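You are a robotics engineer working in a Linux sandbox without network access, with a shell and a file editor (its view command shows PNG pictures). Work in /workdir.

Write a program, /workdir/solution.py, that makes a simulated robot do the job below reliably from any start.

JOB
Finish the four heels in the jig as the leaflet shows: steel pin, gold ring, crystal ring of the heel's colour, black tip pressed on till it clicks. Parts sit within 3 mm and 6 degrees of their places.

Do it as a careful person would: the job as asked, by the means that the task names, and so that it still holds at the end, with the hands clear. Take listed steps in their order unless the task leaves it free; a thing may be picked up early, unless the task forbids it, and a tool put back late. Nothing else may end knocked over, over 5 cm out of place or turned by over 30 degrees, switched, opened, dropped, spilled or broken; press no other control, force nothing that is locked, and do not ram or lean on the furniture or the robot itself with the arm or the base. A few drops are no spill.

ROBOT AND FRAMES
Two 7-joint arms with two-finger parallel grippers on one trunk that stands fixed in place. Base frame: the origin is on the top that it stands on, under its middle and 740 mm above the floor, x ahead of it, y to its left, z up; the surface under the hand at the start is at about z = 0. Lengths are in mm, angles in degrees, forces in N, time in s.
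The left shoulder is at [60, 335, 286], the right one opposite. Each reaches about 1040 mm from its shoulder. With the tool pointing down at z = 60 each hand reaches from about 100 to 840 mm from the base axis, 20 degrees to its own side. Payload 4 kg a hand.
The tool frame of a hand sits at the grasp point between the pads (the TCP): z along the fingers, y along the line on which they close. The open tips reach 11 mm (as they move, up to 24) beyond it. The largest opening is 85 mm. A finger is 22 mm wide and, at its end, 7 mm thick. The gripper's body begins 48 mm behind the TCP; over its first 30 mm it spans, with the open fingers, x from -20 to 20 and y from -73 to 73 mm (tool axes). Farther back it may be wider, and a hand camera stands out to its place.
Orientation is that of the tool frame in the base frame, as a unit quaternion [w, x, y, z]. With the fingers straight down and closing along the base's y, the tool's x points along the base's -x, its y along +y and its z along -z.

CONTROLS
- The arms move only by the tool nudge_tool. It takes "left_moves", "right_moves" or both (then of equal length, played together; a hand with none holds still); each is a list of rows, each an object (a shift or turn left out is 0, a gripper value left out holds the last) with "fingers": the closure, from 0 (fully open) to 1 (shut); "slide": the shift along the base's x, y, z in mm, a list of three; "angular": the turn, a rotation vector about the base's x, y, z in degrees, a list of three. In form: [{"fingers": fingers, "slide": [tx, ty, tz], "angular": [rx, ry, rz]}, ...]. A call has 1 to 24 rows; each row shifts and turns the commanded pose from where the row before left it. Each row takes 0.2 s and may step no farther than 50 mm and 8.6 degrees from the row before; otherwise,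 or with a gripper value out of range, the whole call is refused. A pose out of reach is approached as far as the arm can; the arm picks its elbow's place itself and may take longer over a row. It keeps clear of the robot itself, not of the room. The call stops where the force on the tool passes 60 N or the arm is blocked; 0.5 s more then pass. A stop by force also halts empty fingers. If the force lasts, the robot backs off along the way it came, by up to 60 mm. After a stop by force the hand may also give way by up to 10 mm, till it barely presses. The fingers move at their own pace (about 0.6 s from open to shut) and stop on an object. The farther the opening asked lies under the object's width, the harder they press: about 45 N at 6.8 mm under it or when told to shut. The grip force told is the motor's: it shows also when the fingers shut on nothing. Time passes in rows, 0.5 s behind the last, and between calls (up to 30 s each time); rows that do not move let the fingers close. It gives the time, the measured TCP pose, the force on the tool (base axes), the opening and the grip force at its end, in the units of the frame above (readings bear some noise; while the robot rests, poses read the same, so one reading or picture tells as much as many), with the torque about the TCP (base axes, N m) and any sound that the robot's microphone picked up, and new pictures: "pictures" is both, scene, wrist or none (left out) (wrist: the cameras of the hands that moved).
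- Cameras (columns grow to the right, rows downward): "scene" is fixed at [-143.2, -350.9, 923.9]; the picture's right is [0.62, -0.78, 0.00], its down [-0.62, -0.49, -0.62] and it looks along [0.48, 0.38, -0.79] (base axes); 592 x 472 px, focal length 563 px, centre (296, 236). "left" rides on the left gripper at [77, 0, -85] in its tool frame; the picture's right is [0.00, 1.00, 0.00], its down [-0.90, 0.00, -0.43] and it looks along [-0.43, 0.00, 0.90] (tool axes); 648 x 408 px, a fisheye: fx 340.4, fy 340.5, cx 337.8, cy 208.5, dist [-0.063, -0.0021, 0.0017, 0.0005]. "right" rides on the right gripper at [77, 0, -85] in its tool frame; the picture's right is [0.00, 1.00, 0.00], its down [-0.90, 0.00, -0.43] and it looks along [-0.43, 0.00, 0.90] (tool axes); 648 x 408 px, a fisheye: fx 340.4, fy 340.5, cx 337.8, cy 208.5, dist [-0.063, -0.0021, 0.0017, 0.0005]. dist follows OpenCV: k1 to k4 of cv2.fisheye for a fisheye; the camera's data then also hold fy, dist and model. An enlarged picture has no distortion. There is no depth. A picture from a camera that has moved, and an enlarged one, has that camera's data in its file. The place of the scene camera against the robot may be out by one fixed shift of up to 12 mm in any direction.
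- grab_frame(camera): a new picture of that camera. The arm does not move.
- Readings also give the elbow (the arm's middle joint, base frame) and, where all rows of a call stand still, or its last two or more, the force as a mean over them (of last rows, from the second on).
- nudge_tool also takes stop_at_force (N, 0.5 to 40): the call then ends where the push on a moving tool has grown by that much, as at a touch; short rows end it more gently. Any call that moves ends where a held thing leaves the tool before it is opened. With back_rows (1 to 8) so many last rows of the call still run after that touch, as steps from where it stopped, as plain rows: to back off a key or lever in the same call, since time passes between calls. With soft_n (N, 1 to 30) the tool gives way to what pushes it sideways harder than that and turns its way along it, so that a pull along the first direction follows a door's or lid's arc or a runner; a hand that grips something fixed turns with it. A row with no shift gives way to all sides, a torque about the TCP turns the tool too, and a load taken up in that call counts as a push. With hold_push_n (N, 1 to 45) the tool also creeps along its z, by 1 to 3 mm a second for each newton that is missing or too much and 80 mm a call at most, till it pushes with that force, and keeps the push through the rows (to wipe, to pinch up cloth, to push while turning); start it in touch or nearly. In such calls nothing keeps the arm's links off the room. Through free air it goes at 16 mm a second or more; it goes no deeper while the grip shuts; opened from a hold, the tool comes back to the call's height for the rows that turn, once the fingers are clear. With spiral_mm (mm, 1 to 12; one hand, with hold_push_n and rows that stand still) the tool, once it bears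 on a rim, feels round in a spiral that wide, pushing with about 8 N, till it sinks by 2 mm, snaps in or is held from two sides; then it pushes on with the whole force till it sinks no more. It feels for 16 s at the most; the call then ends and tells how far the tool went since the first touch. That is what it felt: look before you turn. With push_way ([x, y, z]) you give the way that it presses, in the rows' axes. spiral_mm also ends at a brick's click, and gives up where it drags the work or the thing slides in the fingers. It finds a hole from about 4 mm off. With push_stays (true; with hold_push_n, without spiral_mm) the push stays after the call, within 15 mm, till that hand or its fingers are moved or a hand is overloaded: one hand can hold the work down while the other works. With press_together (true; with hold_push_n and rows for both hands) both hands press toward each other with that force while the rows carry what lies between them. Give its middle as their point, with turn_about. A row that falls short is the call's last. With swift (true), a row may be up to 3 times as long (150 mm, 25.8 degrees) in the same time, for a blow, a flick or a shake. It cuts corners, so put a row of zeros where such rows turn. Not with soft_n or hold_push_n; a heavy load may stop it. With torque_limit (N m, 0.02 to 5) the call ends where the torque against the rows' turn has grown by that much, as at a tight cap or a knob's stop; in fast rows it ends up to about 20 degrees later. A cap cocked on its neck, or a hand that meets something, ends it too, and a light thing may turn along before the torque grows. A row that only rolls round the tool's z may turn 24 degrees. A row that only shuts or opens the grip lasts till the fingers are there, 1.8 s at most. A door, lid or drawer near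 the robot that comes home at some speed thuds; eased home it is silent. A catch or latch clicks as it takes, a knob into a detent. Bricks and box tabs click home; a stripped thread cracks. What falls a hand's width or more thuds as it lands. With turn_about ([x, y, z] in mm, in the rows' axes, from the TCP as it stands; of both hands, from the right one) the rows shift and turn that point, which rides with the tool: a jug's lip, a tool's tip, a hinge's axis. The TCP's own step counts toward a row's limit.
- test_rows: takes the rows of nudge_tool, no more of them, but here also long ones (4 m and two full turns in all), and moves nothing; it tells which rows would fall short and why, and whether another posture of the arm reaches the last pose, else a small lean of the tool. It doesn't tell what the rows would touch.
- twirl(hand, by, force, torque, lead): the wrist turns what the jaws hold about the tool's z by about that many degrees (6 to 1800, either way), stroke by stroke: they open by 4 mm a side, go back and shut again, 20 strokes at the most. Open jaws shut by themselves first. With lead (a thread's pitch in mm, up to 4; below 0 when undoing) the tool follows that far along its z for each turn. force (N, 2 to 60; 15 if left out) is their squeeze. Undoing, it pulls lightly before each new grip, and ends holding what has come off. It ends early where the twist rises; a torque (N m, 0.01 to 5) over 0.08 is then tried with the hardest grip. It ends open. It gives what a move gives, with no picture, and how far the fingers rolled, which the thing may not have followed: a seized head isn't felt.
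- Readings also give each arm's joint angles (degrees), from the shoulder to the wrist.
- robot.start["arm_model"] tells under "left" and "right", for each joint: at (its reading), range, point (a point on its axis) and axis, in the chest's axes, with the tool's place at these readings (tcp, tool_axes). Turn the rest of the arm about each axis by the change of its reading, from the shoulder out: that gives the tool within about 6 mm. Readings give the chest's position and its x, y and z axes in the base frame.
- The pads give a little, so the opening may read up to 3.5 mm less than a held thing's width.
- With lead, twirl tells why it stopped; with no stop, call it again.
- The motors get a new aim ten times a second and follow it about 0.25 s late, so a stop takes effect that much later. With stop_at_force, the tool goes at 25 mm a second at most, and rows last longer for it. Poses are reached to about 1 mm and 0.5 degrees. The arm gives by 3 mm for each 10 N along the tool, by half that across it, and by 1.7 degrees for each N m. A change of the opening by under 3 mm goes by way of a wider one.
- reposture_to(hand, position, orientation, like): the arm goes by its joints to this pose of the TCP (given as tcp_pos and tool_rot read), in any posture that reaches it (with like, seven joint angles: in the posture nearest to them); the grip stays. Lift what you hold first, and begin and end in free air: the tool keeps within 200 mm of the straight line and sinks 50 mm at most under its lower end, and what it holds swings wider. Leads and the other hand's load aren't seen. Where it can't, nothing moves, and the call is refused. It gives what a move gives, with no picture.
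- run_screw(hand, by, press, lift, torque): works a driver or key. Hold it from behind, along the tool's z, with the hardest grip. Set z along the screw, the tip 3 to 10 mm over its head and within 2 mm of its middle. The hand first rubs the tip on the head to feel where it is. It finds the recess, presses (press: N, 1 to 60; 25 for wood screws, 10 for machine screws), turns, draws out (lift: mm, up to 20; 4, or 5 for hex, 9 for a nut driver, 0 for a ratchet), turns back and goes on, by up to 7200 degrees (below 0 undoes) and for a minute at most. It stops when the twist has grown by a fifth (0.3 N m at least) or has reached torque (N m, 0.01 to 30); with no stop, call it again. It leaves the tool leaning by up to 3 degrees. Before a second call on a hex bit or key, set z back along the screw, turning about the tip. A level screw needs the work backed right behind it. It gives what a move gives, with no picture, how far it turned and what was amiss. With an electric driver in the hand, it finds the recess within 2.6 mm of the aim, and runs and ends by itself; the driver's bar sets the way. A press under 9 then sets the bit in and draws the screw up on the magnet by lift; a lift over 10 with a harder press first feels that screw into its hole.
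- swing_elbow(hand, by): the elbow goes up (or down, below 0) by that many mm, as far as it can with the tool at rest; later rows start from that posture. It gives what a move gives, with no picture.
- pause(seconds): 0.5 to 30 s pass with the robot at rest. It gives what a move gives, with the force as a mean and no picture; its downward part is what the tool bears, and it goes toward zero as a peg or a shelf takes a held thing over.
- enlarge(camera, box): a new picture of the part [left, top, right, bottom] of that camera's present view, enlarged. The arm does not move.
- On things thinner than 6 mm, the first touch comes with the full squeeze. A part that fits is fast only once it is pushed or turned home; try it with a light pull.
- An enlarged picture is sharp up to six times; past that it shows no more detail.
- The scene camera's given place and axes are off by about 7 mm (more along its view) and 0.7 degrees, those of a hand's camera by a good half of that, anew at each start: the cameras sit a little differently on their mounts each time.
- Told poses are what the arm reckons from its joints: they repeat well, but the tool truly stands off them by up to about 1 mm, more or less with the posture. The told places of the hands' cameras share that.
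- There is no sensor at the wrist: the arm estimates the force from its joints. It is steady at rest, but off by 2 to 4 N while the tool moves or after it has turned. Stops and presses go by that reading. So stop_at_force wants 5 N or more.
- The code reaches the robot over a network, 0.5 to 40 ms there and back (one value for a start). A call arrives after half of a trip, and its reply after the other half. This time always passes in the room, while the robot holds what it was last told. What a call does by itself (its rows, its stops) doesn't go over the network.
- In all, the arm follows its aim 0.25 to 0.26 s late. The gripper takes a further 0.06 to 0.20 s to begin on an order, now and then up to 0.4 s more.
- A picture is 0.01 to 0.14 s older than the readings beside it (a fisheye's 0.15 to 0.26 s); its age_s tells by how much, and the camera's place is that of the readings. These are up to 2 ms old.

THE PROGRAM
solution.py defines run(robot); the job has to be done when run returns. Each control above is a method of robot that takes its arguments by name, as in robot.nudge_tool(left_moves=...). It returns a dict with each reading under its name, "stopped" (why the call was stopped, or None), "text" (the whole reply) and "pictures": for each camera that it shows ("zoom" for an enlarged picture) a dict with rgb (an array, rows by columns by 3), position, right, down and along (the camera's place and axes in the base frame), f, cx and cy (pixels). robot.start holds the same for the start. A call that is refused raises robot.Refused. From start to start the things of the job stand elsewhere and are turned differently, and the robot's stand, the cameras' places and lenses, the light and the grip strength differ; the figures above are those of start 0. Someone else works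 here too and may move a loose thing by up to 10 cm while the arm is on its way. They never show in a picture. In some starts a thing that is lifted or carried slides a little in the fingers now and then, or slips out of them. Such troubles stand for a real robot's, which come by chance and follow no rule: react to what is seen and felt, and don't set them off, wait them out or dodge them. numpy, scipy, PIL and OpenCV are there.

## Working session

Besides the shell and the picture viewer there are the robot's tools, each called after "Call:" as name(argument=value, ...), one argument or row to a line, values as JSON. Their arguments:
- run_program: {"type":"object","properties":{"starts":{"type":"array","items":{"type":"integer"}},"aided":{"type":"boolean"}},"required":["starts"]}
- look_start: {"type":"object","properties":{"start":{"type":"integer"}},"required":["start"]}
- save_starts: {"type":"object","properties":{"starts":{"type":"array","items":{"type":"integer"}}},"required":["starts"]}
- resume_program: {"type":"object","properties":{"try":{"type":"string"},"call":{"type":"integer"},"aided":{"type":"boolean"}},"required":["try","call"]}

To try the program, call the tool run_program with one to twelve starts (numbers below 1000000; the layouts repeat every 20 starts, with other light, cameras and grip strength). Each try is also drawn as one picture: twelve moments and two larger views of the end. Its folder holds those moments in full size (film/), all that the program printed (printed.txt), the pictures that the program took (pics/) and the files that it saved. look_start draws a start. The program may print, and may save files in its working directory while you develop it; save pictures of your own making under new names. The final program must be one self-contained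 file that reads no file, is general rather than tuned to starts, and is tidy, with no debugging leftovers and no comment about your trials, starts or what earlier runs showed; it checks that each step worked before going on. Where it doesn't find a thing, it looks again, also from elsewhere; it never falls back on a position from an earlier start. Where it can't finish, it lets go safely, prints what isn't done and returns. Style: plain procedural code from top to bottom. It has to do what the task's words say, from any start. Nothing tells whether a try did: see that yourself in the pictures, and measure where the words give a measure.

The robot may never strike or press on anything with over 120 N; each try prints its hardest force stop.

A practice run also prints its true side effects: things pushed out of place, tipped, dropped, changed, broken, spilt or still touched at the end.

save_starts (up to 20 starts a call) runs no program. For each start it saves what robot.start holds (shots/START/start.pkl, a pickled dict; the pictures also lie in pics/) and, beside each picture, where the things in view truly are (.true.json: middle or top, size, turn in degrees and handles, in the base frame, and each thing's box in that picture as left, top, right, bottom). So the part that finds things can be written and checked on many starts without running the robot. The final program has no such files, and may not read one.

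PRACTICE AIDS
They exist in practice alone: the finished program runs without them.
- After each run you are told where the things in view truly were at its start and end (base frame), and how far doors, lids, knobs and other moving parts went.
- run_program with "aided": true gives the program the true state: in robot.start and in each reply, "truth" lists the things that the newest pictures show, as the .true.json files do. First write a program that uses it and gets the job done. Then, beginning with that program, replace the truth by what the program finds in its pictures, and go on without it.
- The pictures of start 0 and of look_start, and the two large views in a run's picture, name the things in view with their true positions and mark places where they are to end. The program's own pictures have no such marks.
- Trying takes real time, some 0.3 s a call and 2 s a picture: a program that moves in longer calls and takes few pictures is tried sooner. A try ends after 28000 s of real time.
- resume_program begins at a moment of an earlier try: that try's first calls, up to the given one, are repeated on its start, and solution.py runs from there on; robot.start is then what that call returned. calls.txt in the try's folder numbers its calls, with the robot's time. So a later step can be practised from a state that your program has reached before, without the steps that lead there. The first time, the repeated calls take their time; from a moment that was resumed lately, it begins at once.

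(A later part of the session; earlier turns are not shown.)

```bash
cd /workdir/dev; sed -n 1,620p p4_task.py
```

```text
# ---------------------------------------------------------------- measuring

def best_fit(shape, guesses, views, reach, slack, gates=None, tries=3):
    found = search(shape, guesses, views, reach, gates)[:tries]
    return max((refine(shape, pose, views, slack) for _, pose in found), key=lambda fit: fit[1])


def colour_share(name, pose, views, levels=(0.3, 0.6, 1)):
    """How much of a part's picture has the part's colour."""
    part = PARTS[name]
    radius = 0.7 * min(part["radius"], 9)
    points = apply(pose, np.vstack([circle(radius, part["height"] * level, 16) for level in levels]))
    values = np.concatenate([sample(colours(view)[colour_of(name)].astype(np.float32),
                                    project(view, points))[in_sight(view, points)] for view in views])
    return values.sum() / max(len(values), 1)


def resting(part, at, tilt=0, way=0, spin=0):
    """The pose of a part that stands, leans or lies at a place of the table."""
    lift = part["height"] / 2 * abs(np.cos(np.radians(tilt))) + min(part["radius"], 9) * np.sin(np.radians(tilt))
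    middle = frame((at[0], at[1], floor_under(at) + lift), UP * way) @ frame(turn=(0, tilt, 0))
    return middle @ frame(-UP * part["height"] / 2, UP * spin)


def measure_standing_pin(guess, views):
    pose, share = best_fit(PIN_IN_BLOCK, [guess], views, 14, (3, 3, 2, 1.5, 1.5, 0.01))
    if share < 0.6 or abs(pose - guess)[2, 3] > 5:
        raise Trouble("no steel pin shows where it was expected")
    return pose


def measure_pin(thing, views):
    """The pose of a pin that stands in the block, or lies or stands elsewhere."""
    at = thing["at"]
    if "slot" in thing:
        return measure_standing_pin(frame(at - UP * PIN["height"] / 2), views)
    slanted, upright = (gleams(view, np.append(at[:2], floor_under(at) + 3), 26, 0.5) for view in views)
    for score, middle, way in upright:
        second = max([other for other, there, _ in slanted if length(there - middle) < 16], default=0.15)
        if score + second > 0.66 and not is_trim(middle, way):
            z = floor_under(middle + np.outer((-6, 0, 6), heading(way))).max() + PIN["radius"]
            middle = on_level(views[-1], project(views[-1], middle), z)
            return frame(middle, UP * way) @ frame(turn=(0, 90, 0)) @ frame(-UP * PIN["height"] / 2)
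    return measure_standing_pin(resting(PIN, at), views)


def measure_loose(thing, views):
    """The pose of a loose part, which may stand, lean or lie."""
    name, part, at = thing["name"], PARTS[thing["name"]], thing["at"]
    if part is PIN:
        return measure_pin(thing, views)
    gates = [colours(view)[colour_of(name)] for view in views]
    spins = range(0, 360, 15) if part is HEEL else [0]
    standing = [resting(part, at, spin=spin) for spin in spins] + [resting(part, at, 180)] * (part is TIP)
    leaning = [resting(part, at, tilt, way, spin)
               for tilt in part["tilts"] for way in range(0, 360, part["ways"]) for spin in spins[::3]]
    best = (None, 0)
    for guesses, give, tries in ((standing, 0.5, 3), (leaning, 10, 8)):
        slack = (4, 4, 4, give, give, 20 if part is HEEL else 0.01)
        pose, share = best_fit(part["shape"], guesses, views, part["radius"] + 8, slack, gates, tries)
        if part is HEEL:
            guesses = [pose @ frame(turn=UP * spin) for spin in spins]
            pose, share = best_fit(part["shape"], guesses, views, 3, slack, gates)
        if share > best[1] + 0.04 and colour_share(name, pose, views) > 0.4 and -3 < middle_of(name, pose)[2] < 70:
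            best = pose, share
        if best[1] > 0.78:
            break
    pose, share = best
    if share < 0.55:
        raise Trouble(f"no {name} shows where it was expected")
    return upended(name, pose) if part is not HEEL and pose[2, 2] < 0 else pose


def facing(pose, view):
    """How squarely a view sees a part's top (1) or its foot (-1)."""
    return unit(view["camera"][:3, 3] - apply(pose, 6 * UP)) @ pose[:3, 2]


def with_bore_at_foot(name, pose, view):
    """The pose of a tip, upended if the picture shows that its dark bore is at the other end."""
    pose = pose if facing(pose, view) > 0 else upended(name, pose)
    middle, face = (np.median(sample(view["rgb"].mean(-1), project(view, apply(pose, circle(radius, TIP["height"])))))
                    for radius in (1.7, 6))
    return upended(name, pose) if middle < 0.75 * face else pose


def with_flat_side_right(pose, views):
    """The pose of a heel, spun by the quarter turns that make the outline of its foot fit best."""
    slack = (2, 2, 2, 0.5, 0.5, 15)
    poses = [best_fit(HEEL["shape"], [pose @ frame(turn=UP * (spin + more)) for more in (-30, -15, 0, 15, 30)],
                      views[-2:], 3, slack, tries=2)[0] for spin in (90, 180, 270)]
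    return max([pose] + poses, key=lambda pose: sum(refine(HEEL_FOOT, pose, [view], (1, 1, 1, 0.5, 0.5, 3))[1]
                                                    for view in views))


def measure_again(shape, pose, view):
    """How far a part lies off the pose that other views gave."""
    guess = search(shape, [pose], [view], 6)[0][1]
    guess = placed(pose, on_level(view, project(view, guess[:3, 3]), pose[2, 3]))
    found, share = refine(shape, guess, [view], (2, 2, 0.01, 0.01, 0.01, 0.01), (1.5, 1, 0.5), frame(guess[:3, 3]))
    if share < 0.4:
        raise Trouble("the part no longer shows at its place")
    return (found - pose)[:3, 3]


def measure_load(load, view):
    """The pose of the held part in the tool frame; it may have slid down, spun or tipped between the pads."""
    part, tool = PARTS[load["name"]], view["tool"]
    pose, shape = tool @ load["gripped"], PIN_ENDS if part is PIN and load["slot"] is None else part["shape"]
    axes = placed(pointed(tool, -pose[:3, 2]), apply(pose, UP * part["grip"]))
    maps = edge_maps(view, axes[:3, 3], density=4)
    spins = range(-40, 41, 5) if part is HEEL else [0]
    fits = [(0.3, tool @ load["pose"])]
    for tips, doubt in (([0], 0), ([-24, -18, -12, -8, -4, 4, 8, 12, 18, 24], 0.08)):
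        guesses = [axes @ frame(turn=(0, tip, 0)) @ frame(UP * sunk, UP * spin) @ inverse(axes) @ pose
                   for tip in tips for sunk in np.arange(-0.7 * part["span"], 2.2 * part["span"], 1.5) for spin in spins]
        guesses.sort(key=lambda guess: -slide_outline(shape, guess, view, *maps, 0)[0])
        for guess in [pose] + guesses[:4]:
            slack = (0.5, 0.3, 1.5, 0.5, 3 if doubt else 0.7, 10 if part is HEEL else 0.01)
            found, share = refine(shape, guess, [view], slack, (1, 0.7, 0.5, 0.5), axes)
            fits.append((share - doubt - 0.03 * (guess is not pose), found))
        if max(merit for merit, _ in fits) > 0.75:
            break
    return inverse(tool) @ max(fits, key=lambda fit: fit[0])[1]


def measure_pocket(place, views):
    """The pose that a heel takes in an empty pocket, or None."""
    shape = dict(JIG, edges=JIG["edges"].copy())
    shape["edges"][:, 0] -= (POCKETS[place], BORE_Y, 0)
    guesses = [seat_of(place) @ frame(turn=UP * turn) for turn in (-3, 0, 3)]
    pose, share = best_fit(shape, guesses, views, 10, (4, 4, 4, 1.5, 1.5, 3))
    return pose if share > 0.5 and abs(pose[2, 3] - MAT_TOP - 12) < 12 else None


def measure_stack(place, count, views):
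    """The pose of the heel in a pocket if its stack shows that many parts, or else None."""
    name = part_for(place, min(count, 4) - 1)
    pose, share = best_fit(STACKS[count], [seat_of(place)], views, 10, (3, 3, 2, 0.7, 0.7, 0.5))
    _, top = refine(TOPS[count], pose, views[:1], (0.4, 0.4, 0.3, 0.01, 0.01, 0.01), (1.2, 0.7, 0.5, 0.5))
    covered = colour_share(name, pose @ frame(UP * PARTS[name]["rest"]), views[1:], [1]) < 0.4
    fits = share > 0.45 and top > 0.48 and abs(pose - seat_of(place))[2, 3] < 4
    return pose if fits and covered == (count == 5) else None


def measure_pin_head(seat, views):
    """How far the top of the pin stands off its heel's axis."""
    guess = seat @ frame(UP * PIN["rest"])
    pose, share = refine(PIN_HEAD, guess, views[-1:], (0.7, 0.7, 0.1, 0.01, 0.01, 0.01), (0.9, 0.6, 0.4))
    return (pose - guess)[:3, 3] * (share > 0.5)


# ---------------------------------------------------------------- looking round

def survey(elsewhere):
    """Look over the whole table, and note the furniture, the jig, the block and the loose parts."""
    views = []
    for hand, lanes in (("right", range(-360, 0, 120)), ("left", range(840, -1, -120))):
        park(OTHER[hand])
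        set_fingers(hand, OPEN)
        own = []
        for y in lanes:
            own.append(look_from_above(hand, 270 if (y // 120 + elsewhere) % 2 else 420, y + 30 * elsewhere))
            if "before" not in own[-1] and ROBOT["calibrated"][hand] < 0.94 - 0.02 * len(own):
                calibrate(hand)
        ROBOT["greys"][hand] = grey_of(own)
        views += [dict(view, camera=view["tool"] @ ROBOT["mounts"][hand], grey=ROBOT["greys"][hand]) for view in own]
    if "mat" not in WORLD:
        spot_furniture(views)
    if "mat" not in WORLD:
        raise Trouble("the mat does not show")
    note_jig(views)
    block = spot_block(views)
    if block is not None:
        WORLD["block"] = block
    spot_parts(views)


def note_jig(views):
    jig = spot_jig(views)
    if jig is None:
        raise Trouble("the jig does not show")
    WORLD["jig"] = jig
    WORLD["seats"] = [pointed(frame((x, BORE_Y, seat[2, 3])), seat[:3, 2]) for x, seat in zip(POCKETS, WORLD["seats"])]
    if "labels" not in WORLD:
        maps, points = top_maps(views, jig[2, 3], ("pink", "purple"))
        local = apply(inverse(jig), points)[..., :2]
        spots = [(abs(local - (x, LABEL_Y)) < (20, 6)).all(-1) for x in POCKETS]
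        WORLD["labels"] = [max(maps, key=lambda colour: maps[colour][spot].sum()) for spot in spots]


def note_seat(place, count, seat):
    """Note a pocket's pose and how many parts it holds; an empty one also tells where its empty neighbours are."""
    WORLD["done"][place] = count
    for other, x in enumerate(POCKETS):
        if other == place or abs(other - place) == 1 and count == WORLD["done"][other] == 0:
            WORLD["seats"][other] = inverse(WORLD["jig"]) @ seat @ frame((x - POCKETS[place], 0, 0))


def look_at_place(hand, place, pose):
    """Measure a pocket and count the parts in it, with the hand turned as in pose; returns the views."""
    done, upright = WORLD["done"][place], pointed(pose, -UP)
    for attempt, (turned, slant) in enumerate(((pose, 33), (upright, 40), (pose, 25), (upright, 30))):
        top = apply(seat_of(place), UP * stack_height(place))
        point, radius = (top - 14 * UP, 32) if done else (apply(seat_of(place), (0, -10, 4)), 50)
        views = [look_past_fingers(hand, turned, point, radius, slant),
                 look_past_fingers(hand, turned, point, radius * 0.8, 5, top[2] + 15)]
        for count in [done + 1] * (0 < done < 5) + [done] + [done - 1] * (done > 1 and attempt > 0):
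            seat = measure_stack(place, count, views) if count else measure_pocket(place, views)
            if seat is not None:
                note_seat(place, count, seat)
                if count != done:
                    raise Trouble(f"pocket {place + 1} holds {count} parts, not {done}")
                return views
        x, y = WORLD["jig"][:2, 3]
        note_jig([look_from_above(hand, np.clip(x + side, 250, 450), y + side) for side in (-50, 50)])
    if done == 1:
        WORLD["done"][place] = 0
    raise Trouble(f"pocket {place + 1} does not show as it should")


# ---------------------------------------------------------------- picking up

LEANS = np.array([*range(-150, -29, 15), -20, -10, 0, 10, 20, *range(30, 151, 15), 180])
PAD_SHIFTS = np.array([-7, 0, 7])
GRIPS = np.array([[[tool_at((0, 0, 0), turn, lean) @ frame((shift, 0, 0)) for shift in PAD_SHIFTS]
                   for lean in LEANS] for turn in range(0, 360, 15)])
PAD_TIP = 24
FLOOR_GAP = 0.8
PLAY, LEAST_PLAY = 18, 8


def goal_of(name, place):
    return seat_of(place) @ frame(UP * PARTS[name]["rest"])


def grips_on(part, pose, play):
    """Tool poses that grip a part where it lies, with the pads just off the floor, and their flaws."""
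    tip, inner, outer = finger_reach(part["width"]), part["width"] / 2, (part["width"] + play) / 2 + 5
    grips = pose @ frame(UP * part["grip"]) @ GRIPS @ frame(UP * (part["depth"] - tip))
    corners = carried(grips, [(x, y, tip) for x in (-11, -5, 0, 5, 11) for y in (-outer, -inner, inner, outer)])
    closing = grips[..., :3, 1]
    lift = np.maximum((floor_under(corners) + FLOOR_GAP - corners[..., 2]).max(-1), 0)
    grips[..., :3, 3] += lift[..., None] * unit(UP - closing * closing[..., 2:])
    line = apply(pose, np.outer(part["grip"] + np.linspace(-1, 1, 17) * part["span"], UP))
    local = carried(inverse(grips), line)
    covered = np.mean((abs(local[..., 0]) < 10) & (local[..., 2] < tip - 1), axis=-1)
    leaning = np.interp(LEANS, (-60, -30, 0, 20, 30, 60, 90), (3, 1.8, 1, 0, 0.2, 1.5, 2.5))
    flaws = 3 * (1 - covered) + 4 * abs(closing[..., 2]) + leaning[:, None] + 0.03 * abs(PAD_SHIFTS)
    if part is HEEL:
        flaws += 3 * ((GRIPS[..., 1, 0] < -0.45) & (LEANS[:, None] > 0))
    if "shape" not in part:
        flaws += np.where(abs(GRIPS[..., 0, 1]) < 0.3, 12 * abs(GRIPS[..., 0, 1]), np.inf)
    return grips, np.where(covered < 0.3, np.inf, flaws)


def overhangs(part, pose, grips):
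    """Whether the pads reach so far down the part that they would meet what it is set on."""
    local = carried(inverse(grips), apply(pose, circle(5, part["bare"], 8)))
    return ((abs(local[..., 0]) < 11) & (local[..., 2] < PAD_TIP)).any(-1)


def tilt_on_mat(part, lean):
    """The least tilt at which a part that is held at this lean can be put on the mat."""
    if part is HEEL and -64 < lean < 83:
        return 0
    return next(tilt for tilt in (0, part["tilts"][-1], -part["tilts"][-1], 180, -180) if -38 < lean - tilt < 68)


def ways_to_hold(name, pose):
    """A part as it is and, if it lies, also upended and by its two ends: (name, pose)."""
    part, tilt = PARTS[name], angle(pose[:3, 2], UP)
    if part is HEEL or not 5 < tilt < 175:
        return [(name, pose)]
    way = np.degrees(np.arctan2(pose[1, 2], pose[0, 2]))
    pose = frame(pose[:3, 3], UP * way) @ frame(turn=(0, tilt, 0))
    ways = [(name, pose)]
    if tilt > 60 and part is not TIP:
        ways.append((name, upended(name, pose)))
    if abs(tilt - 90) < 20:
        ways.append(("lying " + name, frame(middle_of(name, pose) - UP * part["width"] / 2, UP * (way - 90))))
    return ways


def plan_grip(name, pose, place, any_turn):
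    """The best hand, opening and grip for a part, and whether that grip leads straight to its place."""
    part, plans = PARTS[name], []
    soft, tilt = litter(middle_of(name, pose)), angle(pose[:3, 2], UP)
    left_at = np.abs([tilt_on_mat(part, lean) for lean in LEANS])
    aside = np.where(left_at == 90 if part is PIN else left_at <= max(tilt - 30, 0), 12, 22)[:, None]
    handy = (abs(LEANS)[:, None] <= (105 if part is PIN else 60)) & (part is not HEEL or tilt < 45)
    ends = goal_of(name, place) @ frame(UP * part["grip"]) @ GRIPS @ frame(UP * (part["depth"] - PAD_TIP))
    for hand in SHOULDERS:
        placing = effort(hand, ends, hand_balls(part["width"] + PLAY), fixtures(hand, place), soft)
        placing += 2 * strain(hand, frame(UP * 60) @ ends) ** 4
        placing = placing.min(axis=0) + np.zeros(placing.shape) if any_turn else placing
        for (held, way), play in product(ways_to_hold(name, pose), (PLAY, LEAST_PLAY)):
            opening = PARTS[held]["width"] + play
            grips, cost = grips_on(PARTS[held], way, play)
            direct = handy & (placing < aside) & ~overhangs(part, way, grips) & (held == name)
            cost += np.where(direct, placing, aside) if held == name else np.where(left_at, 30, 18)[:, None]
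            cost += effort(hand, grips, hand_balls(opening), fixtures(hand), soft) + 2 * (play < PLAY)
            cost += 2 * strain(hand, frame(UP * 110) @ grips) ** 4 + detour(tool_pose(hand), grips) + parked(hand)
            best = np.unravel_index(cost.argmin(), cost.shape)
            plans.append({"cost": cost[best], "hand": hand, "name": held, "pose": way, "grip": grips[best],
                          "opening": opening, "direct": direct[best]})
    plan = min(plans, key=lambda plan: plan["cost"])
    if not np.isfinite(plan["cost"]):
        raise Trouble(f"no hand can grip the {name}")
    return plan


def promise(thing):
    """How likely a loose part is there; places that were tried in vain count less."""
    misses = sum(name == thing["name"] and length(at - thing["at"]) < 15 for name, at in WORLD["tried"])
    return thing["likely"] * 0.4 ** misses


def ready(plan):
    """Park the other hand and open this one for the grip."""
    park(OTHER[plan["hand"]])
    if abs(reading(plan["hand"], "grip_width") - plan["opening"]) > 2:
        set_fingers(plan["hand"], plan["opening"])
    return plan["hand"], plan["grip"]


def hover_over(hand, grip, at, radius):
    """Bring the open fingers over a loose part; returns a close-up of it."""
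    travel(hand, shifted(grip, UP * 45))
    return close_up(hand, at, radius)


def inspect(thing, place):
    """Look closely at what may be a loose part; returns its pose."""
    name, part, at = thing["name"], PARTS[thing["name"]], thing["at"]
    foot = at[2] - part["height"] / 2 if "slot" in thing else floor_under(at)
    hand, grip = ready(plan_grip(name, frame((at[0], at[1], foot + 8)), place, True))
    radius = 20 + part["height"] / 2
    views = [look_past_fingers(hand, grip, at, radius, slant) for slant in ((0, 33) if part is HEEL else (33,))]
    if part is PIN and "slot" not in thing:
        views.append(look_past_fingers(hand, grip, at, radius + 10, 0, 80))
    else:
        views.append(hover_over(hand, grip, at, radius))
    pose = measure_loose(thing, views[-2:])
    if part is HEEL:
        pose = with_flat_side_right(pose, views)
    if part is TIP:
        if max(abs(facing(pose, view)) for view in views) < 0.45:
            views.append(look_past_fingers(hand, grip, at, radius, 50, axis=pose[:3, 2]))
        pose = with_bore_at_foot(name, pose, max(views, key=lambda view: abs(facing(pose, view))))
    return pose


def find_part(name, place):
    """Inspect what may be a part of that name, the likeliest first; returns it, its pose and a plan to grip it."""
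    things = sorted((thing for thing in loose_parts() if thing["name"] == name), key=promise, reverse=True)
    for thing in things[:6]:
        sure = promise(thing) > 0.7
        WORLD["tried"].append((name, thing["at"]))
        try:
            pose = inspect(thing, place)
            return thing, pose, plan_grip(name, pose, place, PARTS[name] is not HEEL)
        except Trouble:
            if sure:
                raise
    raise Trouble(f"no {name} is in sight and in reach")


def grasp(plan, shift, on_floor):
    """Lower the fingers round a part, to the floor if it is that thin, and shut them; returns its pose in them."""
    hand, name, part = plan["hand"], plan["name"], PARTS[plan["name"]]
    pose, grip = shifted(plan["pose"], shift), shifted(plan["grip"], shift)
    travel(hand, shifted(grip, UP * 35))
    if feel(hand, (shifted(grip, UP * 5) - tool_pose(hand))[:3, 3], 4):
        raise failure(grip, f"a finger met something beside the {name}")
    settle(hand, shifted(grip, UP * 5))
    growth = finger_reach(part["width"]) - finger_reach(plan["opening"])
    touched = feel(hand, -UP * ((tool_pose(hand) - grip)[2, 3] + (6 + growth) * on_floor))
    if touched and (growth > 1 or not on_floor):
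        slide(hand, UP * max(growth, 1.5))
    set_fingers(hand, 0)
    excess = reading(hand, "grip_width") - part["width"]
    if not -min(4.5, part["width"] / 2) < excess < (2.5 if "shape" in part else 6):
        set_fingers(hand, plan["opening"])
        raise failure(grip, f"the fingers missed the {name}")
    if touched and on_floor:
        pose = shifted(pose, UP * ((tool_pose(hand) - grip)[2, 3] + FLOOR_GAP))
    held = inverse(tool_pose(hand)) @ pose @ frame(UP * part["grip"])
    return placed(pointed(held, unit(held[:3, 2] * (1, 0, 1))), held[:3, 3] * (1, 0, 1)) @ frame(-UP * part["grip"])


def pick_up(name, place):
    """Find a part, measure it and lift it; returns the hand and whether this grip leads to the place."""
    thing, pose, plan = find_part(name, place)
    part, shift = PARTS[name], np.zeros(3)
    hand, grip = ready(plan)
    lying_pin = part is PIN and abs(pose[2, 2]) < 0.5
    if not lying_pin and (parked(hand) or length(turn_between(tool_pose(hand), grip)) > 20):
        view = hover_over(hand, grip, middle_of(name, pose), 20 + part["height"] / 2)
        shift = measure_again(PIN_IN_BLOCK if part is PIN else part["shape"], pose, view)
    WORLD["loose"] = [other for other in WORLD["loose"] if other is not thing]
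    held = grasp(plan, shift, lying_pin)
    ROBOT["loads"][hand] = {"name": plan["name"], "gripped": held, "pose": held, "slot": thing.get("slot")}
    slide(hand, UP * 30, 7)
    if "slot" not in thing:
        WORLD["tried"].pop()
    return hand, plan["direct"]


# ---------------------------------------------------------------- putting down

def let_go(hand, lift):
    load, ROBOT["loads"][hand] = ROBOT["loads"][hand], None
    WORLD["slots"] = [slot for slot in WORLD["slots"] if slot != load["slot"]]
    set_fingers(hand, PARTS[load["name"]]["width"] + PLAY)
    slide(hand, lift)


def set_aside(hand):
    """Put the held part on a free spot of the mat: standing if the grip allows it, or else lying."""
    load, (mat, half) = ROBOT["loads"][hand], WORLD["mat"]
    lean = np.degrees(np.arctan2(load["pose"][0, 2], -load["pose"][2, 2]))
    lean -= tilt_on_mat(PARTS[load["name"]], lean)
    spots = np.array([frame((x, y, 60)) for x in range(250, 520, 20) for y in range(-200, 700, 20)])
    spots = spots[(abs(apply(inverse(mat), spots[:, :3, 3])[:, :2]) < half - 70).all(-1)]
    taken = [thing["at"] for thing in loose_parts() if thing["likely"] > 0.45]
    taken += [apply(WORLD["jig"], (x, y, 0)) for x in range(-140, 141, 35) for y in (-35, 35)]
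    taken += [apply(WORLD["block"], (x, 0, 0)) for x in range(-70, 71, 35) if "block" in WORLD]
    room = length(spots[:, None, :2, 3] - np.array(taken)[:, :2]).min(-1)
    cost = np.maximum(90 - room, 0) / 10 + length(spots[:, :2, 3] - (350, 60)) / 100
    best = np.argsort(cost)[:25]
    to_tool = frame(-middle_of(load["name"], load["pose"]))
    poses = [raised(hand, tool_at(spot[:3, 3] - 60 * UP, turn, lean) @ to_tool, MAT_TOP + 8)
             for spot in spots[best] for turn in range(0, 360, 20)]
    travel(hand, easiest(hand, poses, np.repeat(cost[best], 18)))
    feel(hand, -UP * 30)
    at = middle_of(load["name"], tool_pose(hand) @ load["pose"])
    slide(hand, UP * 1)
    let_go(hand, UP * 50)
    WORLD["loose"].append({"name": load["name"].removeprefix("lying "), "at": at, "likely": 1.1})


def has_room(hand, pose, place):
    """Whether the hand can take a pose at a pocket and let go there."""
    balls = hand_balls(reading(hand, "grip_width") + LEAST_PLAY)
    return np.isfinite(effort(hand, pose[None], balls, fixtures(hand, place), [])[0])


def placing_pose(hand, goal, place):
    """The tool pose that brings the held part to goal; a round part may take any turn about its axis."""
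    load = ROBOT["loads"][hand]
    if PARTS[load["name"]] is not HEEL:
        goal = placed(pointed(tool_pose(hand) @ load["pose"], goal[:3, 2]), goal[:3, 3])
        poses = np.array([goal @ frame(turn=UP * turn) @ inverse(load["pose"]) for turn in range(0, 360, 10)])
        return easiest(hand, poses, 2 * strain(hand, frame(UP * 60) @ poses) ** 4, place)
    if not has_room(hand, goal @ inverse(load["pose"]), place):
        raise Trouble(f"the {load['name']} cannot be set in with this grip")
    return goal @ inverse(load["pose"])


def push_home(hand, end, axis):
    """Move along -axis to a little past end, going on after a touch while it gives; returns the way left."""
    left = (tool_pose(hand) - end)[:3, 3] @ axis
    for _ in range(4):
        touched = feel(hand, (shifted(end, -3 * axis) - tool_pose(hand))[:3, 3])
        before, left = left, (tool_pose(hand) - end)[:3, 3] @ axis
        if not touched or left < 1 or before - left < 1.2 or ROBOT["clicked"]:
            break
    return left


def fit_on(hand, place):
    """Take the held part to its place, set it in, let go and see that it sits."""
    load = ROBOT["loads"][hand]
    name, part = load["name"], PARTS[load["name"]]
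    entered = 2.5 if part is HEEL else max(4, 0.4 * part["travel"])
    for spin in (0, 5, -5):
        end = placing_pose(hand, goal_of(name, place), place)
        views = look_at_place(hand, place, end)
        middle = middle_of(name, tool_pose(hand) @ load["pose"])
        load["pose"] = measure_load(load, close_up(hand, middle, max(part["radius"], part["height"] / 4) + 14))
        goal = goal_of(name, place) @ frame(turn=UP * spin)
        if WORLD["done"][place] > 1:
            goal = shifted(goal, 0.7 * measure_pin_head(seat_of(place), views))
        if part is not HEEL:
            goal = placed(pointed(tool_pose(hand) @ load["pose"], goal[:3, 2]), goal[:3, 3])
        end, axis = goal @ inverse(load["pose"]), goal[:3, 2]
        if not has_room(hand, end, place):
            continue
        above = shifted(end, axis * (part["travel"] + 4))
        travel(hand, shifted(above, axis * 14))
        feel(hand, (above - tool_pose(hand))[:3, 3], 4)
        settle(hand, above, axis)
        ROBOT["clicked"] = False
        left = push_home(hand, end, axis)
        if left > entered and not ROBOT["clicked"]:
            command(hand, [{}] * 2, hold_push_n=8, spiral_mm=4, push_way=(-axis).tolist())
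            left = (tool_pose(hand) - end)[:3, 3] @ axis
        if part is TIP and left < entered and not ROBOT["clicked"]:
            feel(hand, -axis * 14, 2, 20)
            left = (tool_pose(hand) - end)[:3, 3] @ axis
        if (ROBOT["clicked"] or left < 1) if part is TIP else left < entered:
            break
        slide(hand, axis * max(part["travel"] + 4 - left, 3))
    else:
        raise Trouble(f"the {name} does not go into its place")
    WORLD["done"][place] += 1
    let_go(hand, axis * 36)
    look_at_place(hand, place, end)


# ---------------------------------------------------------------- the job

def free_hands():
    """Lift the working hand clear, and put down what it holds."""
    for hand in SHOULDERS:
        if not parked(hand):
            pose = tool_pose(hand)
            slide(hand, (raised(hand, pose, SAFE_HEIGHT) - pose)[:3, 3], 20)
            if ROBOT["loads"][hand]:
                set_aside(hand)


def run(robot):
    ROBOT.update(api=robot, reply=robot.start, clicked=False, loads=dict.fromkeys(SHOULDERS),
                 mounts=dict.fromkeys(SHOULDERS, NOMINAL_MOUNT), calibrated=dict.fromkeys(SHOULDERS, 0.5),
                 greys=dict.fromkeys(SHOULDERS, np.ones(3)), overviews={})
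    WORLD.update(loose=[], tried=[], failed=[], slots=[-60, -20, 20, 60], done=[0] * 4, seats=[frame()] * 4)
    for hand in SHOULDERS:
        unwind(hand)
    troubles, in_a_row, fresh = np.zeros((4, 6), int), 0, False
    while troubles.sum() < 24:
        open_places = [place for place, count in enumerate(WORLD["done"]) if count < 5 and troubles[place, count] < 6]
        if not open_places:
            break
        place = min(open_places, key=lambda place: (WORLD["done"][place], troubles[place, WORLD["done"][place]]))
        step = WORLD["done"][place]
        try:
            if not fresh:
                free_hands()
                survey(in_a_row > 0 and in_a_row % 2 == 0)
                fresh = True
            hand, direct = pick_up(part_for(place, step), place)
            in_a_row = 0
            if direct:
                fit_on(hand, place)
            else:
                troubles[place, step] += 1
                set_aside(hand)
        except (Trouble, robot.Refused) as trouble:
            print(f"Heel {place + 1}, step {step + 1}: {trouble}.")
            troubles[place, step] += 1
            in_a_row, fresh = in_a_row + 1, False
    for hand in sorted(SHOULDERS, key=parked):
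        try:
            free_hands()
            park(hand)
        except (Trouble, robot.Refused) as trouble:
            print(f"On clearing the hands: {trouble}.")
    for place, count in enumerate(WORLD["done"]):
        if count < 5:
            print(f"Not done: heel {place + 1} lacks", ", ".join(step.format("").strip() for step in STEPS[count:]))
```

```bash
cd /workdir/dev; cat p3_move.py
```

```text
# ---------------------------------------------------------------- reach and room

SHOULDERS = {"left": np.array([60.0, 330, 286]), "right": np.array([60.0, -330, 286])}
RESTS = {"left": (230, 720, 300), "right": (320, -540, 300)}
OTHER = {"left": "right", "right": "left"}
UPPER_ARM, FOREARM, WRIST_TO_TCP = 421, 314.5, 309.5
OPEN = 85
SAFE_HEIGHT = 130
ROBOT = {}


class Trouble(Exception):
    """A step did not work out."""


def failure(pose, text):
    """Note a tool pose that is better avoided from now on; returns the trouble to raise."""
    WORLD["failed"].append(pose)
    return Trouble(text)


def tool_at(position, turn, lean):
    """A tool pose; at a lean of 0 it points down, and more lean brings the camera over the fingers."""
    return frame(position, UP * turn) @ frame(turn=(0, 180 + lean, 0))


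def reading(hand, name):
    return np.array(ROBOT["reply"][f"{hand}_{name}"], float)


def tool_pose(hand):
    turn = Rotation.from_quat(np.roll(reading(hand, "tool_rot"), -1)).as_rotvec(degrees=True)
    return frame(reading(hand, "tcp_pos"), turn)


def carried(poses, points):
    """The points, given in the tool frame, for each pose of an array."""
    return np.einsum("...ij,pj->...pi", poses[..., :3, :3], points) + poses[..., None, :3, 3]


def wrist_and_elbow(hand, poses):
    """Where the wrist is, and the elbow at its highest."""
    wrist = poses[..., :3, 3] - WRIST_TO_TCP * poses[..., :3, 2]
    span, way = length(wrist - SHOULDERS[hand])[..., None], unit(wrist - SHOULDERS[hand])
    along = (span ** 2 + UPPER_ARM ** 2 - FOREARM ** 2) / (2 * span)
    rise = np.sqrt(np.maximum(UPPER_ARM ** 2 - along ** 2, 1))
    return wrist, SHOULDERS[hand] + along * way + rise * unit(UP - way * way[..., 2:])


def bearing(hand, poses):
    """The direction in which the wrist lies from the shoulder."""
    out = wrist_and_elbow(hand, poses)[0] - SHOULDERS[hand]
    return np.degrees(np.arctan2(out[..., 1], out[..., 0]))


def strain(hand, poses):
    """From 0 where the arm is at ease to 1 where a joint is at its limit."""
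    wrist, elbow = wrist_and_elbow(hand, poses)
    forearm = unit(wrist - elbow)
    local = np.einsum("...i,...ij->...j", forearm, poses[..., :3, :3])
    twist = angle(np.cross(elbow - SHOULDERS[hand], forearm), np.cross(forearm, poses[..., :3, 2]))
    return np.max([np.interp(length(wrist - SHOULDERS[hand]), (255, 330, 630, 720), (1, 0, 0, 1)),
                   np.interp(angle(forearm, poses[..., :3, 2]), (8, 30, 90, 113), (1, 0, 0, 1)),
                   np.interp(twist, (80, 160), (0, 1)),
                   np.interp(abs(np.degrees(np.arctan2(local[..., 1], local[..., 0]))), (125, 168), (0, 1)),
                   np.interp(abs(bearing(hand, poses)), (90, 125), (0, 1))], axis=0)


def hand_balls(opening, load=None):
    """Balls (x, y, z, radius) in the tool frame that cover a hand, its camera and its load."""
    half, tip = opening / 2, finger_reach(opening)
    side = [(-6, half + 3.5, tip - 5.5, 5), (6, half + 3.5, tip - 5.5, 5), (-3, half + 6, tip - 18, 8),
            (3, half + 6, tip - 18, 8), (0, half + 10, tip - 33, 14), (0, half + 20, tip - 53, 20),
            (0, 42 + half / 5, -60, 24), (52, 25, -168, 32)]
    balls = side + [(x, -y, z, radius) for x, y, z, radius in side]
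    balls += [(0, 0, -90, 44), (0, 0, -130, 50), (0, 0, -180, 54), (0, 0, -240, 56), (0, 0, -305, 62),
              (84, 0, -98, 36), (52, 0, -122, 30)]
    if load:
        part = PARTS[load["name"]]
        balls += [(*apply(load["pose"], UP * z), min(part["radius"], 9))
                  for z in np.linspace(0, part["height"], 2 + int(part["height"] / 10))]
        if part is HEEL:
            balls += [(*point, 10) for point in apply(load["pose"], circle(15, 6, 8))]
    return np.array(balls, float)


def rod(start, end, radius):
    """A solid is a box, given by its pose and half sizes, and widened across its z by a radius."""
    start, end = np.array(start, float), np.array(end, float)
    return pointed(frame((start + end) / 2), unit(end - start)), (0, 0, length(end - start) / 2), radius


def fixtures(hand, but_place=None):
    """The solids that a hand must keep off, with the other arm parked."""
    other = tool_at(RESTS[OTHER[hand]], 0, 0)
    wrist, elbow = wrist_and_elbow(OTHER[hand], other)
    solids = [(frame((0, 0, -100)), (2000, 2000, 100), 0), (frame((-20, 0, 93)), (90, 26, 10), 0),
              rod((0, 0, -50), (0, 0, 85), 50), rod((0, 0, 100), (-200, 0, 700), 25),
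              rod(SHOULDERS[OTHER[hand]], elbow, 55), rod(elbow, wrist, 55), rod(wrist, other[:3, 3], 110)]
    for shoulder in SHOULDERS.values():
        solids += [rod(shoulder - 300 * UP, shoulder, 60), rod(shoulder - 70 * UP, shoulder + 50 * UP, 70)]
    if "mat" in WORLD:
        (mat, half), (leaflet, span) = WORLD["mat"], WORLD["leaflet"]
        solids += [(mat, (*(half - 2), MAT_TOP), 0), (leaflet @ frame((0, 40, 0)), (span, 42, 160), 0),
                   (mat @ frame((0, half[1] + 295, 0)), (2000, 100, 2000), 0)]
        solids += [(pose, (*size, 35), 0) for pose, size in WORLD["cloths"]]
    if "jig" in WORLD:
        solids.append((WORLD["jig"] @ frame((0, 0, -10)), (150, 45, 10), 1))
        for place, x in enumerate(POCKETS):
            solids += [(WORLD["jig"] @ frame((x, 4, 0)), (0, 0, 8), 26),
                       (WORLD["jig"] @ frame((x, 17, 0)), (25, 12, 8), 1)]
            if WORLD["done"][place] and place != but_place:
                seat = seat_of(place)
                solids += [rod(seat[:3, 3], apply(seat, UP * 25), 22),
                           rod(seat[:3, 3], apply(seat, UP * stack_height(place)), 12)]
    if "block" in WORLD:
        solids.append((WORLD["block"], (80, 23, 20), 1))
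    return solids


def litter(but_near=None):
    """The solids of the loose parts."""
    solids = []
    for thing in loose_parts():
        part, foot = PARTS[thing["name"]], thing["at"] * (1, 1, 0)
        if thing["likely"] > 0.45 and (but_near is None or length((foot - but_near)[:2]) > part["radius"] + 10):
            solids.append(rod(foot, thing["at"] + UP * (24 if "slot" in thing else 5), part["radius"] + 2))
            if part is HEEL:
                solids.append(rod(foot, foot + UP * 78, 18))
    return solids


def gaps(poses, balls, solids):
    """For each pose and each solid, how far the nearest ball is from it."""
    centres = carried(poses, balls[:, :3])
    result = np.zeros(poses.shape[:-2] + (len(solids),))
    for number, (pose, half, radius) in enumerate(solids):
        beyond = abs(apply(inverse(pose), centres)) - half
        across = length(np.maximum(beyond[..., :2], 0)) + np.minimum(beyond[..., :2].max(-1), 0) - radius
        both = np.stack([across, beyond[..., 2]], axis=-1)
        distance = length(np.maximum(both, 0)) + np.minimum(both.max(-1), 0)
        result[..., number] = (distance - balls[:, 3]).min(-1)
    return result


def effort(hand, poses, balls, hard, soft):
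    """How awkward each tool pose of an array is; endless where it is out of reach or blocked."""
    strained = strain(hand, poses)
    cost = np.full(strained.shape, np.inf)
    within = strained < 1
    room = gaps(poses[within], balls, hard + soft)
    blocked = np.where(room[:, :len(hard)].min(-1) < 0, np.inf, 0)
    berth = np.array([max(5, radius / 4) for _, _, radius in hard + soft])
    cost[within] = 4 * strained[within] ** 2 + np.exp(-np.maximum(room, -15) / berth).sum(-1) + blocked
    for failed in WORLD["failed"]:
        alike = np.einsum("...ij,ij->...j", poses[..., :3, :3], failed[:3, :3])
        same = (length((poses - failed)[..., :3, 3] * (2, 2, 1)) < 70) & (abs(alike[..., 1]) > 0.92)
        cost += same * np.where(alike[..., 2] > 0.97, 10, 4)
    return cost


def detour(start, poses):
    """A small cost for the way from one pose to each of an array."""
    cosine = (np.einsum("...ij,ij->...", poses[..., :3, :3], start[:3, :3]) - 1) / 2
    return 0.2 * np.arccos(np.clip(cosine, -1, 1)) + length(poses[..., :3, 3] - start[:3, 3]) / 1500


def balls_of(hand):
    return hand_balls(reading(hand, "grip_width"), ROBOT["loads"][hand])


def easiest(hand, poses, extra=0, but_place=None):
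    """The one of these tool poses that suits the hand best."""
    poses = np.array(poses)
    cost = effort(hand, poses, balls_of(hand), fixtures(hand, but_place), litter())
    cost += detour(tool_pose(hand), poses) + extra
    if not np.isfinite(cost).any():
        raise Trouble(f"the {hand} hand has no room or reach there")
    return poses[cost.argmin()]


def raised(hand, pose, height):
    """The pose, lifted till nothing of the hand and its load is under that height."""
    balls = balls_of(hand)
    return shifted(pose, UP * max(0, height - np.min(apply(pose, balls[:, :3])[:, 2] - balls[:, 3])))


def between(start, end, step=35, rounds=0, bulge=(0, 0, 0)):
    """The poses on the way from start to end, with further whole turns and a bulge to one side."""
    tilt = swing(start[:3, 2], end[:3, 2])
    roll = turn_between(pointed(start, end[:3, 2]), end) @ end[:3, 2] + 360 * rounds
    shift, bulge = end[:3, 3] - start[:3, 3], np.array(bulge)
    count = int(max((length(shift) + 3 * length(bulge)) / step, np.hypot(length(tilt), roll) / 8)) + 1
    return [placed(frame(turn=tilt * t) @ start @ frame(turn=UP * roll * t),
                   start[:3, 3] + t * shift + 4 * t * (1 - t) * bulge) for t in np.arange(1, count + 1) / count]


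def routes(hand, start, goal):
    """Ways from start to goal, the plainest first."""
    if length((goal - start)[:2, 3]) < 60 and length(turn_between(start, goal)) < 20:
        yield between(start, goal)
    outward = unit(((start[:3, 3] + goal[:3, 3]) / 2 - SHOULDERS[hand]) * (1, 1, 0))
    for side, drift in ((outward, 0), (np.cross(outward, UP), 0), (outward, 0.4), (np.cross(outward, UP), 0.4)):
        for height in (SAFE_HEIGHT, 210, 300):
            for bulge in np.outer((0, 70, -70, 150, -150, 240), side):
                first, last = (shifted(raised(hand, pose, height), drift * bulge) for pose in (start, goal))
                for rounds in (0, 1, -1):
                    yield between(start, first) + between(first, last, 35, rounds, bulge) + between(last, goal)


# ---------------------------------------------------------------- moving

def command(hand, rows, **options):
    """Play rows; returns whether they were stopped."""
    reply = ROBOT["reply"] = ROBOT["api"].nudge_tool(**{f"{hand}_moves": rows}, **options)
    ROBOT["clicked"] |= any(sound in str(reply.get("heard")) for sound in ("snap", "click"))
    load = ROBOT["loads"][hand]
    if load and reading(hand, "grip_width") < PARTS[load["name"]]["width"] / 2:
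        ROBOT["loads"][hand] = None
        raise Trouble(f"the {load['name']} slipped out of the fingers")
    return bool(reply["stopped"])


def rows_for(hand, path):
    path = [tool_pose(hand), *between(tool_pose(hand), path[0], 45), *path[1:]]
    return [{"slide": (after - before)[:3, 3].tolist(), "angular": turn_between(before, after).tolist()}
            for before, after in zip(path, path[1:])]


def arrived(hand, goal):
    return length((goal - tool_pose(hand))[:3, 3]) < 4 and length(turn_between(tool_pose(hand), goal)) < 2


def follow(hand, path, rest=2, **options):
    """Move along poses as far as the arm can, and rest for some rows; returns whether the move was stopped."""
    for first in range(0, len(path), 21):
        piece = path[first:first + 21]
        if command(hand, rows_for(hand, piece) + [{}] * rest, **options):
            return True
        if not arrived(hand, piece[-1]):
            break
    return False


def feel(hand, shift, step=2, force=6):
    """Shift the tool slowly till it touches something; returns whether it did."""
    start = tool_pose(hand)
    return follow(hand, between(start, shifted(start, shift), step), 0, stop_at_force=force)


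def slide(hand, shift, step=12):
    goal = shifted(tool_pose(hand), shift)
    if all(follow(hand, between(tool_pose(hand), goal, step), 1) for _ in range(2)):
        raise Trouble(f"the {hand} hand was stopped")


def settle(hand, goal, axis=UP):
    """Correct the tool's pose till it is on the line through goal along axis."""
    for attempt in range(6):
        miss = (goal - tool_pose(hand))[:3, 3]
        if length(np.cross(miss, axis)) < 0.25 + 0.06 * attempt and abs(miss @ axis) < 1.5:
            return
        follow(hand, between(tool_pose(hand), shifted(goal, -0.25 * miss * (attempt > 0))), 1)


def set_fingers(hand, opening):
    command(hand, [{"fingers": float(np.clip(1 - opening / OPEN, 0, 1))}] * 2)


def reposture(hand, pose, wrist=(0, 70, 0)):
    """Go by the joints to a pose nearby, with the upper arm untwisted."""
    first = float(bearing(hand, pose)) * (1 if hand == "right" else -1)
    ROBOT["reply"] = ROBOT["api"].reposture_to(
        hand=hand, position=pose[:3, 3].tolist(), like=[first, 20, 0, 90, *wrist],
        orientation=np.roll(Rotation.from_matrix(pose[:3, :3]).as_quat(), 1).tolist())


def ease_arm(hand):
    """Bring the elbow back up, and untwist the upper arm if there is room for that."""
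    pose = tool_pose(hand)
    sag = wrist_and_elbow(hand, pose)[1][2] - reading(hand, "elbow")[2]
    if sag > 15 and abs(reading(hand, "joint angles")[2]) < 75:
        ROBOT["reply"] = ROBOT["api"].swing_elbow(hand=hand, by=float(sag + 5))
    joints = reading(hand, "joint angles").tolist()
    if abs(joints[2]) > 50 and (raised(hand, pose, SAFE_HEIGHT) - pose)[2, 3] < 5:
        lift = (raised(hand, pose, SAFE_HEIGHT + 60) - pose)[:3, 3]
        slide(hand, lift, 35)
        with suppress(ROBOT["api"].Refused):
            reposture(hand, tool_pose(hand), joints[4:])
        slide(hand, -lift, 35)


def is_clear(hand, path, ends=(0, -1)):
    """Whether the hand keeps off everything on a path, or at least comes no nearer than at these ends."""
    room = gaps(np.array([tool_pose(hand), *path]), balls_of(hand), fixtures(hand) + litter())
    return (room > np.minimum(room[list(ends)].min(0) - 2, 6)).all()


def clear_route(hand, goal):
    """A way to the goal that is clear of everything and, as far as may be, in reach."""
    best, least = None, np.inf
    for path in routes(hand, tool_pose(hand), goal):
        faults = np.sum(strain(hand, np.array(path)) >= 1)
        if faults < least and is_clear(hand, path):
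            best, least = path, faults
        if least == 0:
            break
    if best is None:
        raise Trouble(f"the {hand} hand has no clear way")
    return best


def travel(hand, goal):
    """Bring the hand to a pose, in legs between which the arm is eased."""
    for attempt in range(4):
        path = np.array(clear_route(hand, goal))
        swept = np.cumsum(abs(np.diff(bearing(hand, path), prepend=bearing(hand, tool_pose(hand))))) + 0.01
        count = int(swept[-1] / 60) + 1
        for leg in np.split(path, np.searchsorted(swept, swept[-1] * np.arange(1, count) / count)):
            if follow(hand, leg):
                raise failure(goal, f"the {hand} hand was stopped on its way")
            ease_arm(hand)
            if len(leg) and not arrived(hand, leg[-1]):
                break
        if arrived(hand, goal):
            return
        if attempt == 1:
            unwind(hand)
    raise failure(goal, f"the {hand} hand falls short")


def lift_clear(hand, height):
    """Lift the hand over a height: straight up as far as the arm can, and then at a slant."""
    top = raised(hand, tool_pose(hand), height)
    slide(hand, (top - tool_pose(hand))[:3, 3], 25)
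    for shift in [*circle(70, 0, 8), *circle(150, 0, 8), *circle(250, 0, 8)]:
        if tool_pose(hand)[2, 3] > top[2, 3] - 5:
            break
        path = between(tool_pose(hand), shifted(top, shift), 25)
        if is_clear(hand, path, [0]):
            if "every row is in reach" in ROBOT["api"].test_rows(**{f"{hand}_moves": rows_for(hand, path)}):
                follow(hand, path)


def unwind(hand):
    """Lift the hand, and if there is a way, bring the arm's joints near the middle of their ranges."""
    for offset in (None, None, (400, 0, 30), (300, -150, 30), (300, 150, 30), (350, 0, 150)):
        lift_clear(hand, 270)
        pose = tool_pose(hand)
        position = pose[:3, 3] if offset is None else SHOULDERS[hand] + offset
        if pose[2, 3] > 200:
            with suppress(ROBOT["api"].Refused):
                reposture(hand, tool_at(position, 180 + bearing(hand, tool_at(position, 0, 0)), 0))
                return
        out, roll = wrist_and_elbow(hand, pose)[0] - SHOULDERS[hand], reading(hand, "joint angles")[6]
        looser = shifted(pose, unit(out) * np.clip(450 - length(out), -60, 60)) @ frame(turn=-UP * roll / 2)
        if is_clear(hand, between(pose, looser), [0]):
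            follow(hand, between(pose, looser))


def parked(hand):
    return length(reading(hand, "tcp_pos") - RESTS[hand]) < 20


def park(hand):
    if not parked(hand):
        travel(hand, easiest(hand, [tool_at(RESTS[hand], turn, 0) for turn in range(0, 360, 15)]))


# ---------------------------------------------------------------- taking pictures

NOMINAL_MOUNT = frame((77, 0, -85), (0, -25.47, 0)) @ frame(turn=(0, 0, 90))


def view_of(hand, picture):
    told = np.eye(4)
    told[:3, :3] = Rotation.from_matrix(np.column_stack([picture[k] for k in ("right", "down", "along")])).as_matrix()
    tool = placed(told @ inverse(NOMINAL_MOUNT), reading(hand, "tcp_pos"))
    return {"rgb": picture["rgb"].astype(np.float32), "tool": tool, "camera": tool @ ROBOT["mounts"][hand],
            "f": picture["f"], "centre": np.array([picture["cx"], picture["cy"]]), "dist": picture.get("dist"),
            "opening": reading(hand, "grip_width"), "grey": ROBOT["greys"][hand]}


def lens_of(hand):
    """The whole view of a hand's camera, in the tool frame."""
    return dict(view_of(hand, ROBOT["api"].start["pictures"][hand]), tool=np.eye(4), camera=ROBOT["mounts"][hand])


def snapshot(hand):
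    return view_of(hand, ROBOT["api"].grab_frame(camera=hand)["pictures"][hand])


def close_up(hand, point, radius):
    lens, local = lens_of(hand), apply(inverse(tool_pose(hand)), point)
    size = np.array(lens["rgb"].shape[1::-1])
    half = int(np.clip(radius * pixels_per_mm(lens, local), 54, size[1] / 2))
    u, v = np.clip(project(lens, local), half, size - half).astype(int).tolist()
    reply = ROBOT["api"].enlarge(camera=hand, box=[u - half, v - half, u + half, v + half])
    return view_of(hand, reply["pictures"]["zoom"])


def calibrate(hand):
    """Find how the camera sits on the hand, from the edges of the wide open finger pads."""
    pads = {side: np.array([0, 45 * side, -9.0]) for side in (1, -1)}
    views = [dict(close_up(hand, apply(tool_pose(hand), pad), 25), opening=300) for pad in pads.values()]
    tool, camera, shifts = views[0]["tool"], views[0]["camera"], []
    for view, (side, pad) in zip(views, pads.items()):
        shape = pad_shape([side])
        shape["edges"][:, 0] -= pad
        guesses = [tool @ frame(pad + depth * unit(pad - NOMINAL_MOUNT[:3, 3])) for depth in range(-9, 10, 3)]
        shifts.append(search(shape, guesses, [view], 13, density=4)[0][1][:3, 3] - apply(tool, pad))
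    starts = [shifted(tool, np.mean(shifts, axis=0) + camera[:3, :3] @ (across, 0, depth))
              for across in (-1.4, -0.7, 0, 0.7, 1.4) for depth in (-4, -2, 0, 2, 4)]
    pose, share = max((refine(pad_shape([1, -1]), start, views, (5, 5, 5, 1, 1, 1), (1, 0.7, 0.5, 0.3, 0.3))
                       for start in starts), key=lambda fit: fit[1])
    if share > ROBOT["calibrated"][hand]:
        ROBOT["mounts"][hand], ROBOT["calibrated"][hand] = inverse(pose) @ camera, share


def look_from_above(hand, x, y):
    """A whole picture from high over a point of the table, with the first one from there under "before"."""
    before, lens = ROBOT["overviews"].get((hand, x, y)), lens_of(hand)
    if before:
        travel(hand, before["tool"])
        return dict(snapshot(hand), before=before)
    poses = [tool_at((x, y, 430), turn, lean) @ frame(-NOMINAL_MOUNT[:3, 3])
             for turn in range(0, 360, 15) for lean in (15, 5, 30)]
    strip = [(ahead, y + side, 0) for ahead in range(40, 780, 60) for side in (-150, 0, 150)]
    hidden = [1 - in_sight(dict(lens, tool=pose, camera=pose @ lens["camera"]), strip).mean() for pose in poses]
    travel(hand, easiest(hand, poses, 10 * np.array(hidden) + np.tile((0, 0.5, 0.5), 24)))
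    return ROBOT["overviews"].setdefault((hand, x, y), snapshot(hand))


def look_past_fingers(hand, pose, point, radius, slant, height=SAFE_HEIGHT, axis=UP):
    """A close-up of a point at a slant to an axis; the hand is turned as in pose and stays over the height."""
    pose, lens, balls = raised(hand, pose, height), lens_of(hand), balls_of(hand)
    poses = np.array([shifted(pose, (x, y, z)) for x in range(-160, 161, 16) for y in range(-160, 161, 16)
                      for z in (0, 70)])
    eye, local = lens["camera"][:3, 3], carried(inverse(poses), [point])[:, 0]
    near = balls[balls[:, 2] > -70]
    spread = np.degrees(0.6 * radius / length(local - eye))
    free = angle(near[:, :3] - eye, (local - eye)[:, None]) - np.degrees(near[:, 3] / length(near[:, :3] - eye))
    pixels, size = project(lens, local), lens["rgb"].shape[1::-1]
    border = np.degrees(np.minimum(pixels, size - pixels).min(-1) / lens["f"])
    hidden = np.maximum(spread - np.minimum(free.min(-1), border - 3), 0)
    slants = 90 - abs(90 - angle(carried(poses, [eye])[:, 0] - point, axis))
    travel(hand, easiest(hand, poses, hidden + abs(slants - slant) / 6 + (poses[:, 2, 3] - pose[2, 3]) / 50))
    return close_up(hand, point, radius)
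```

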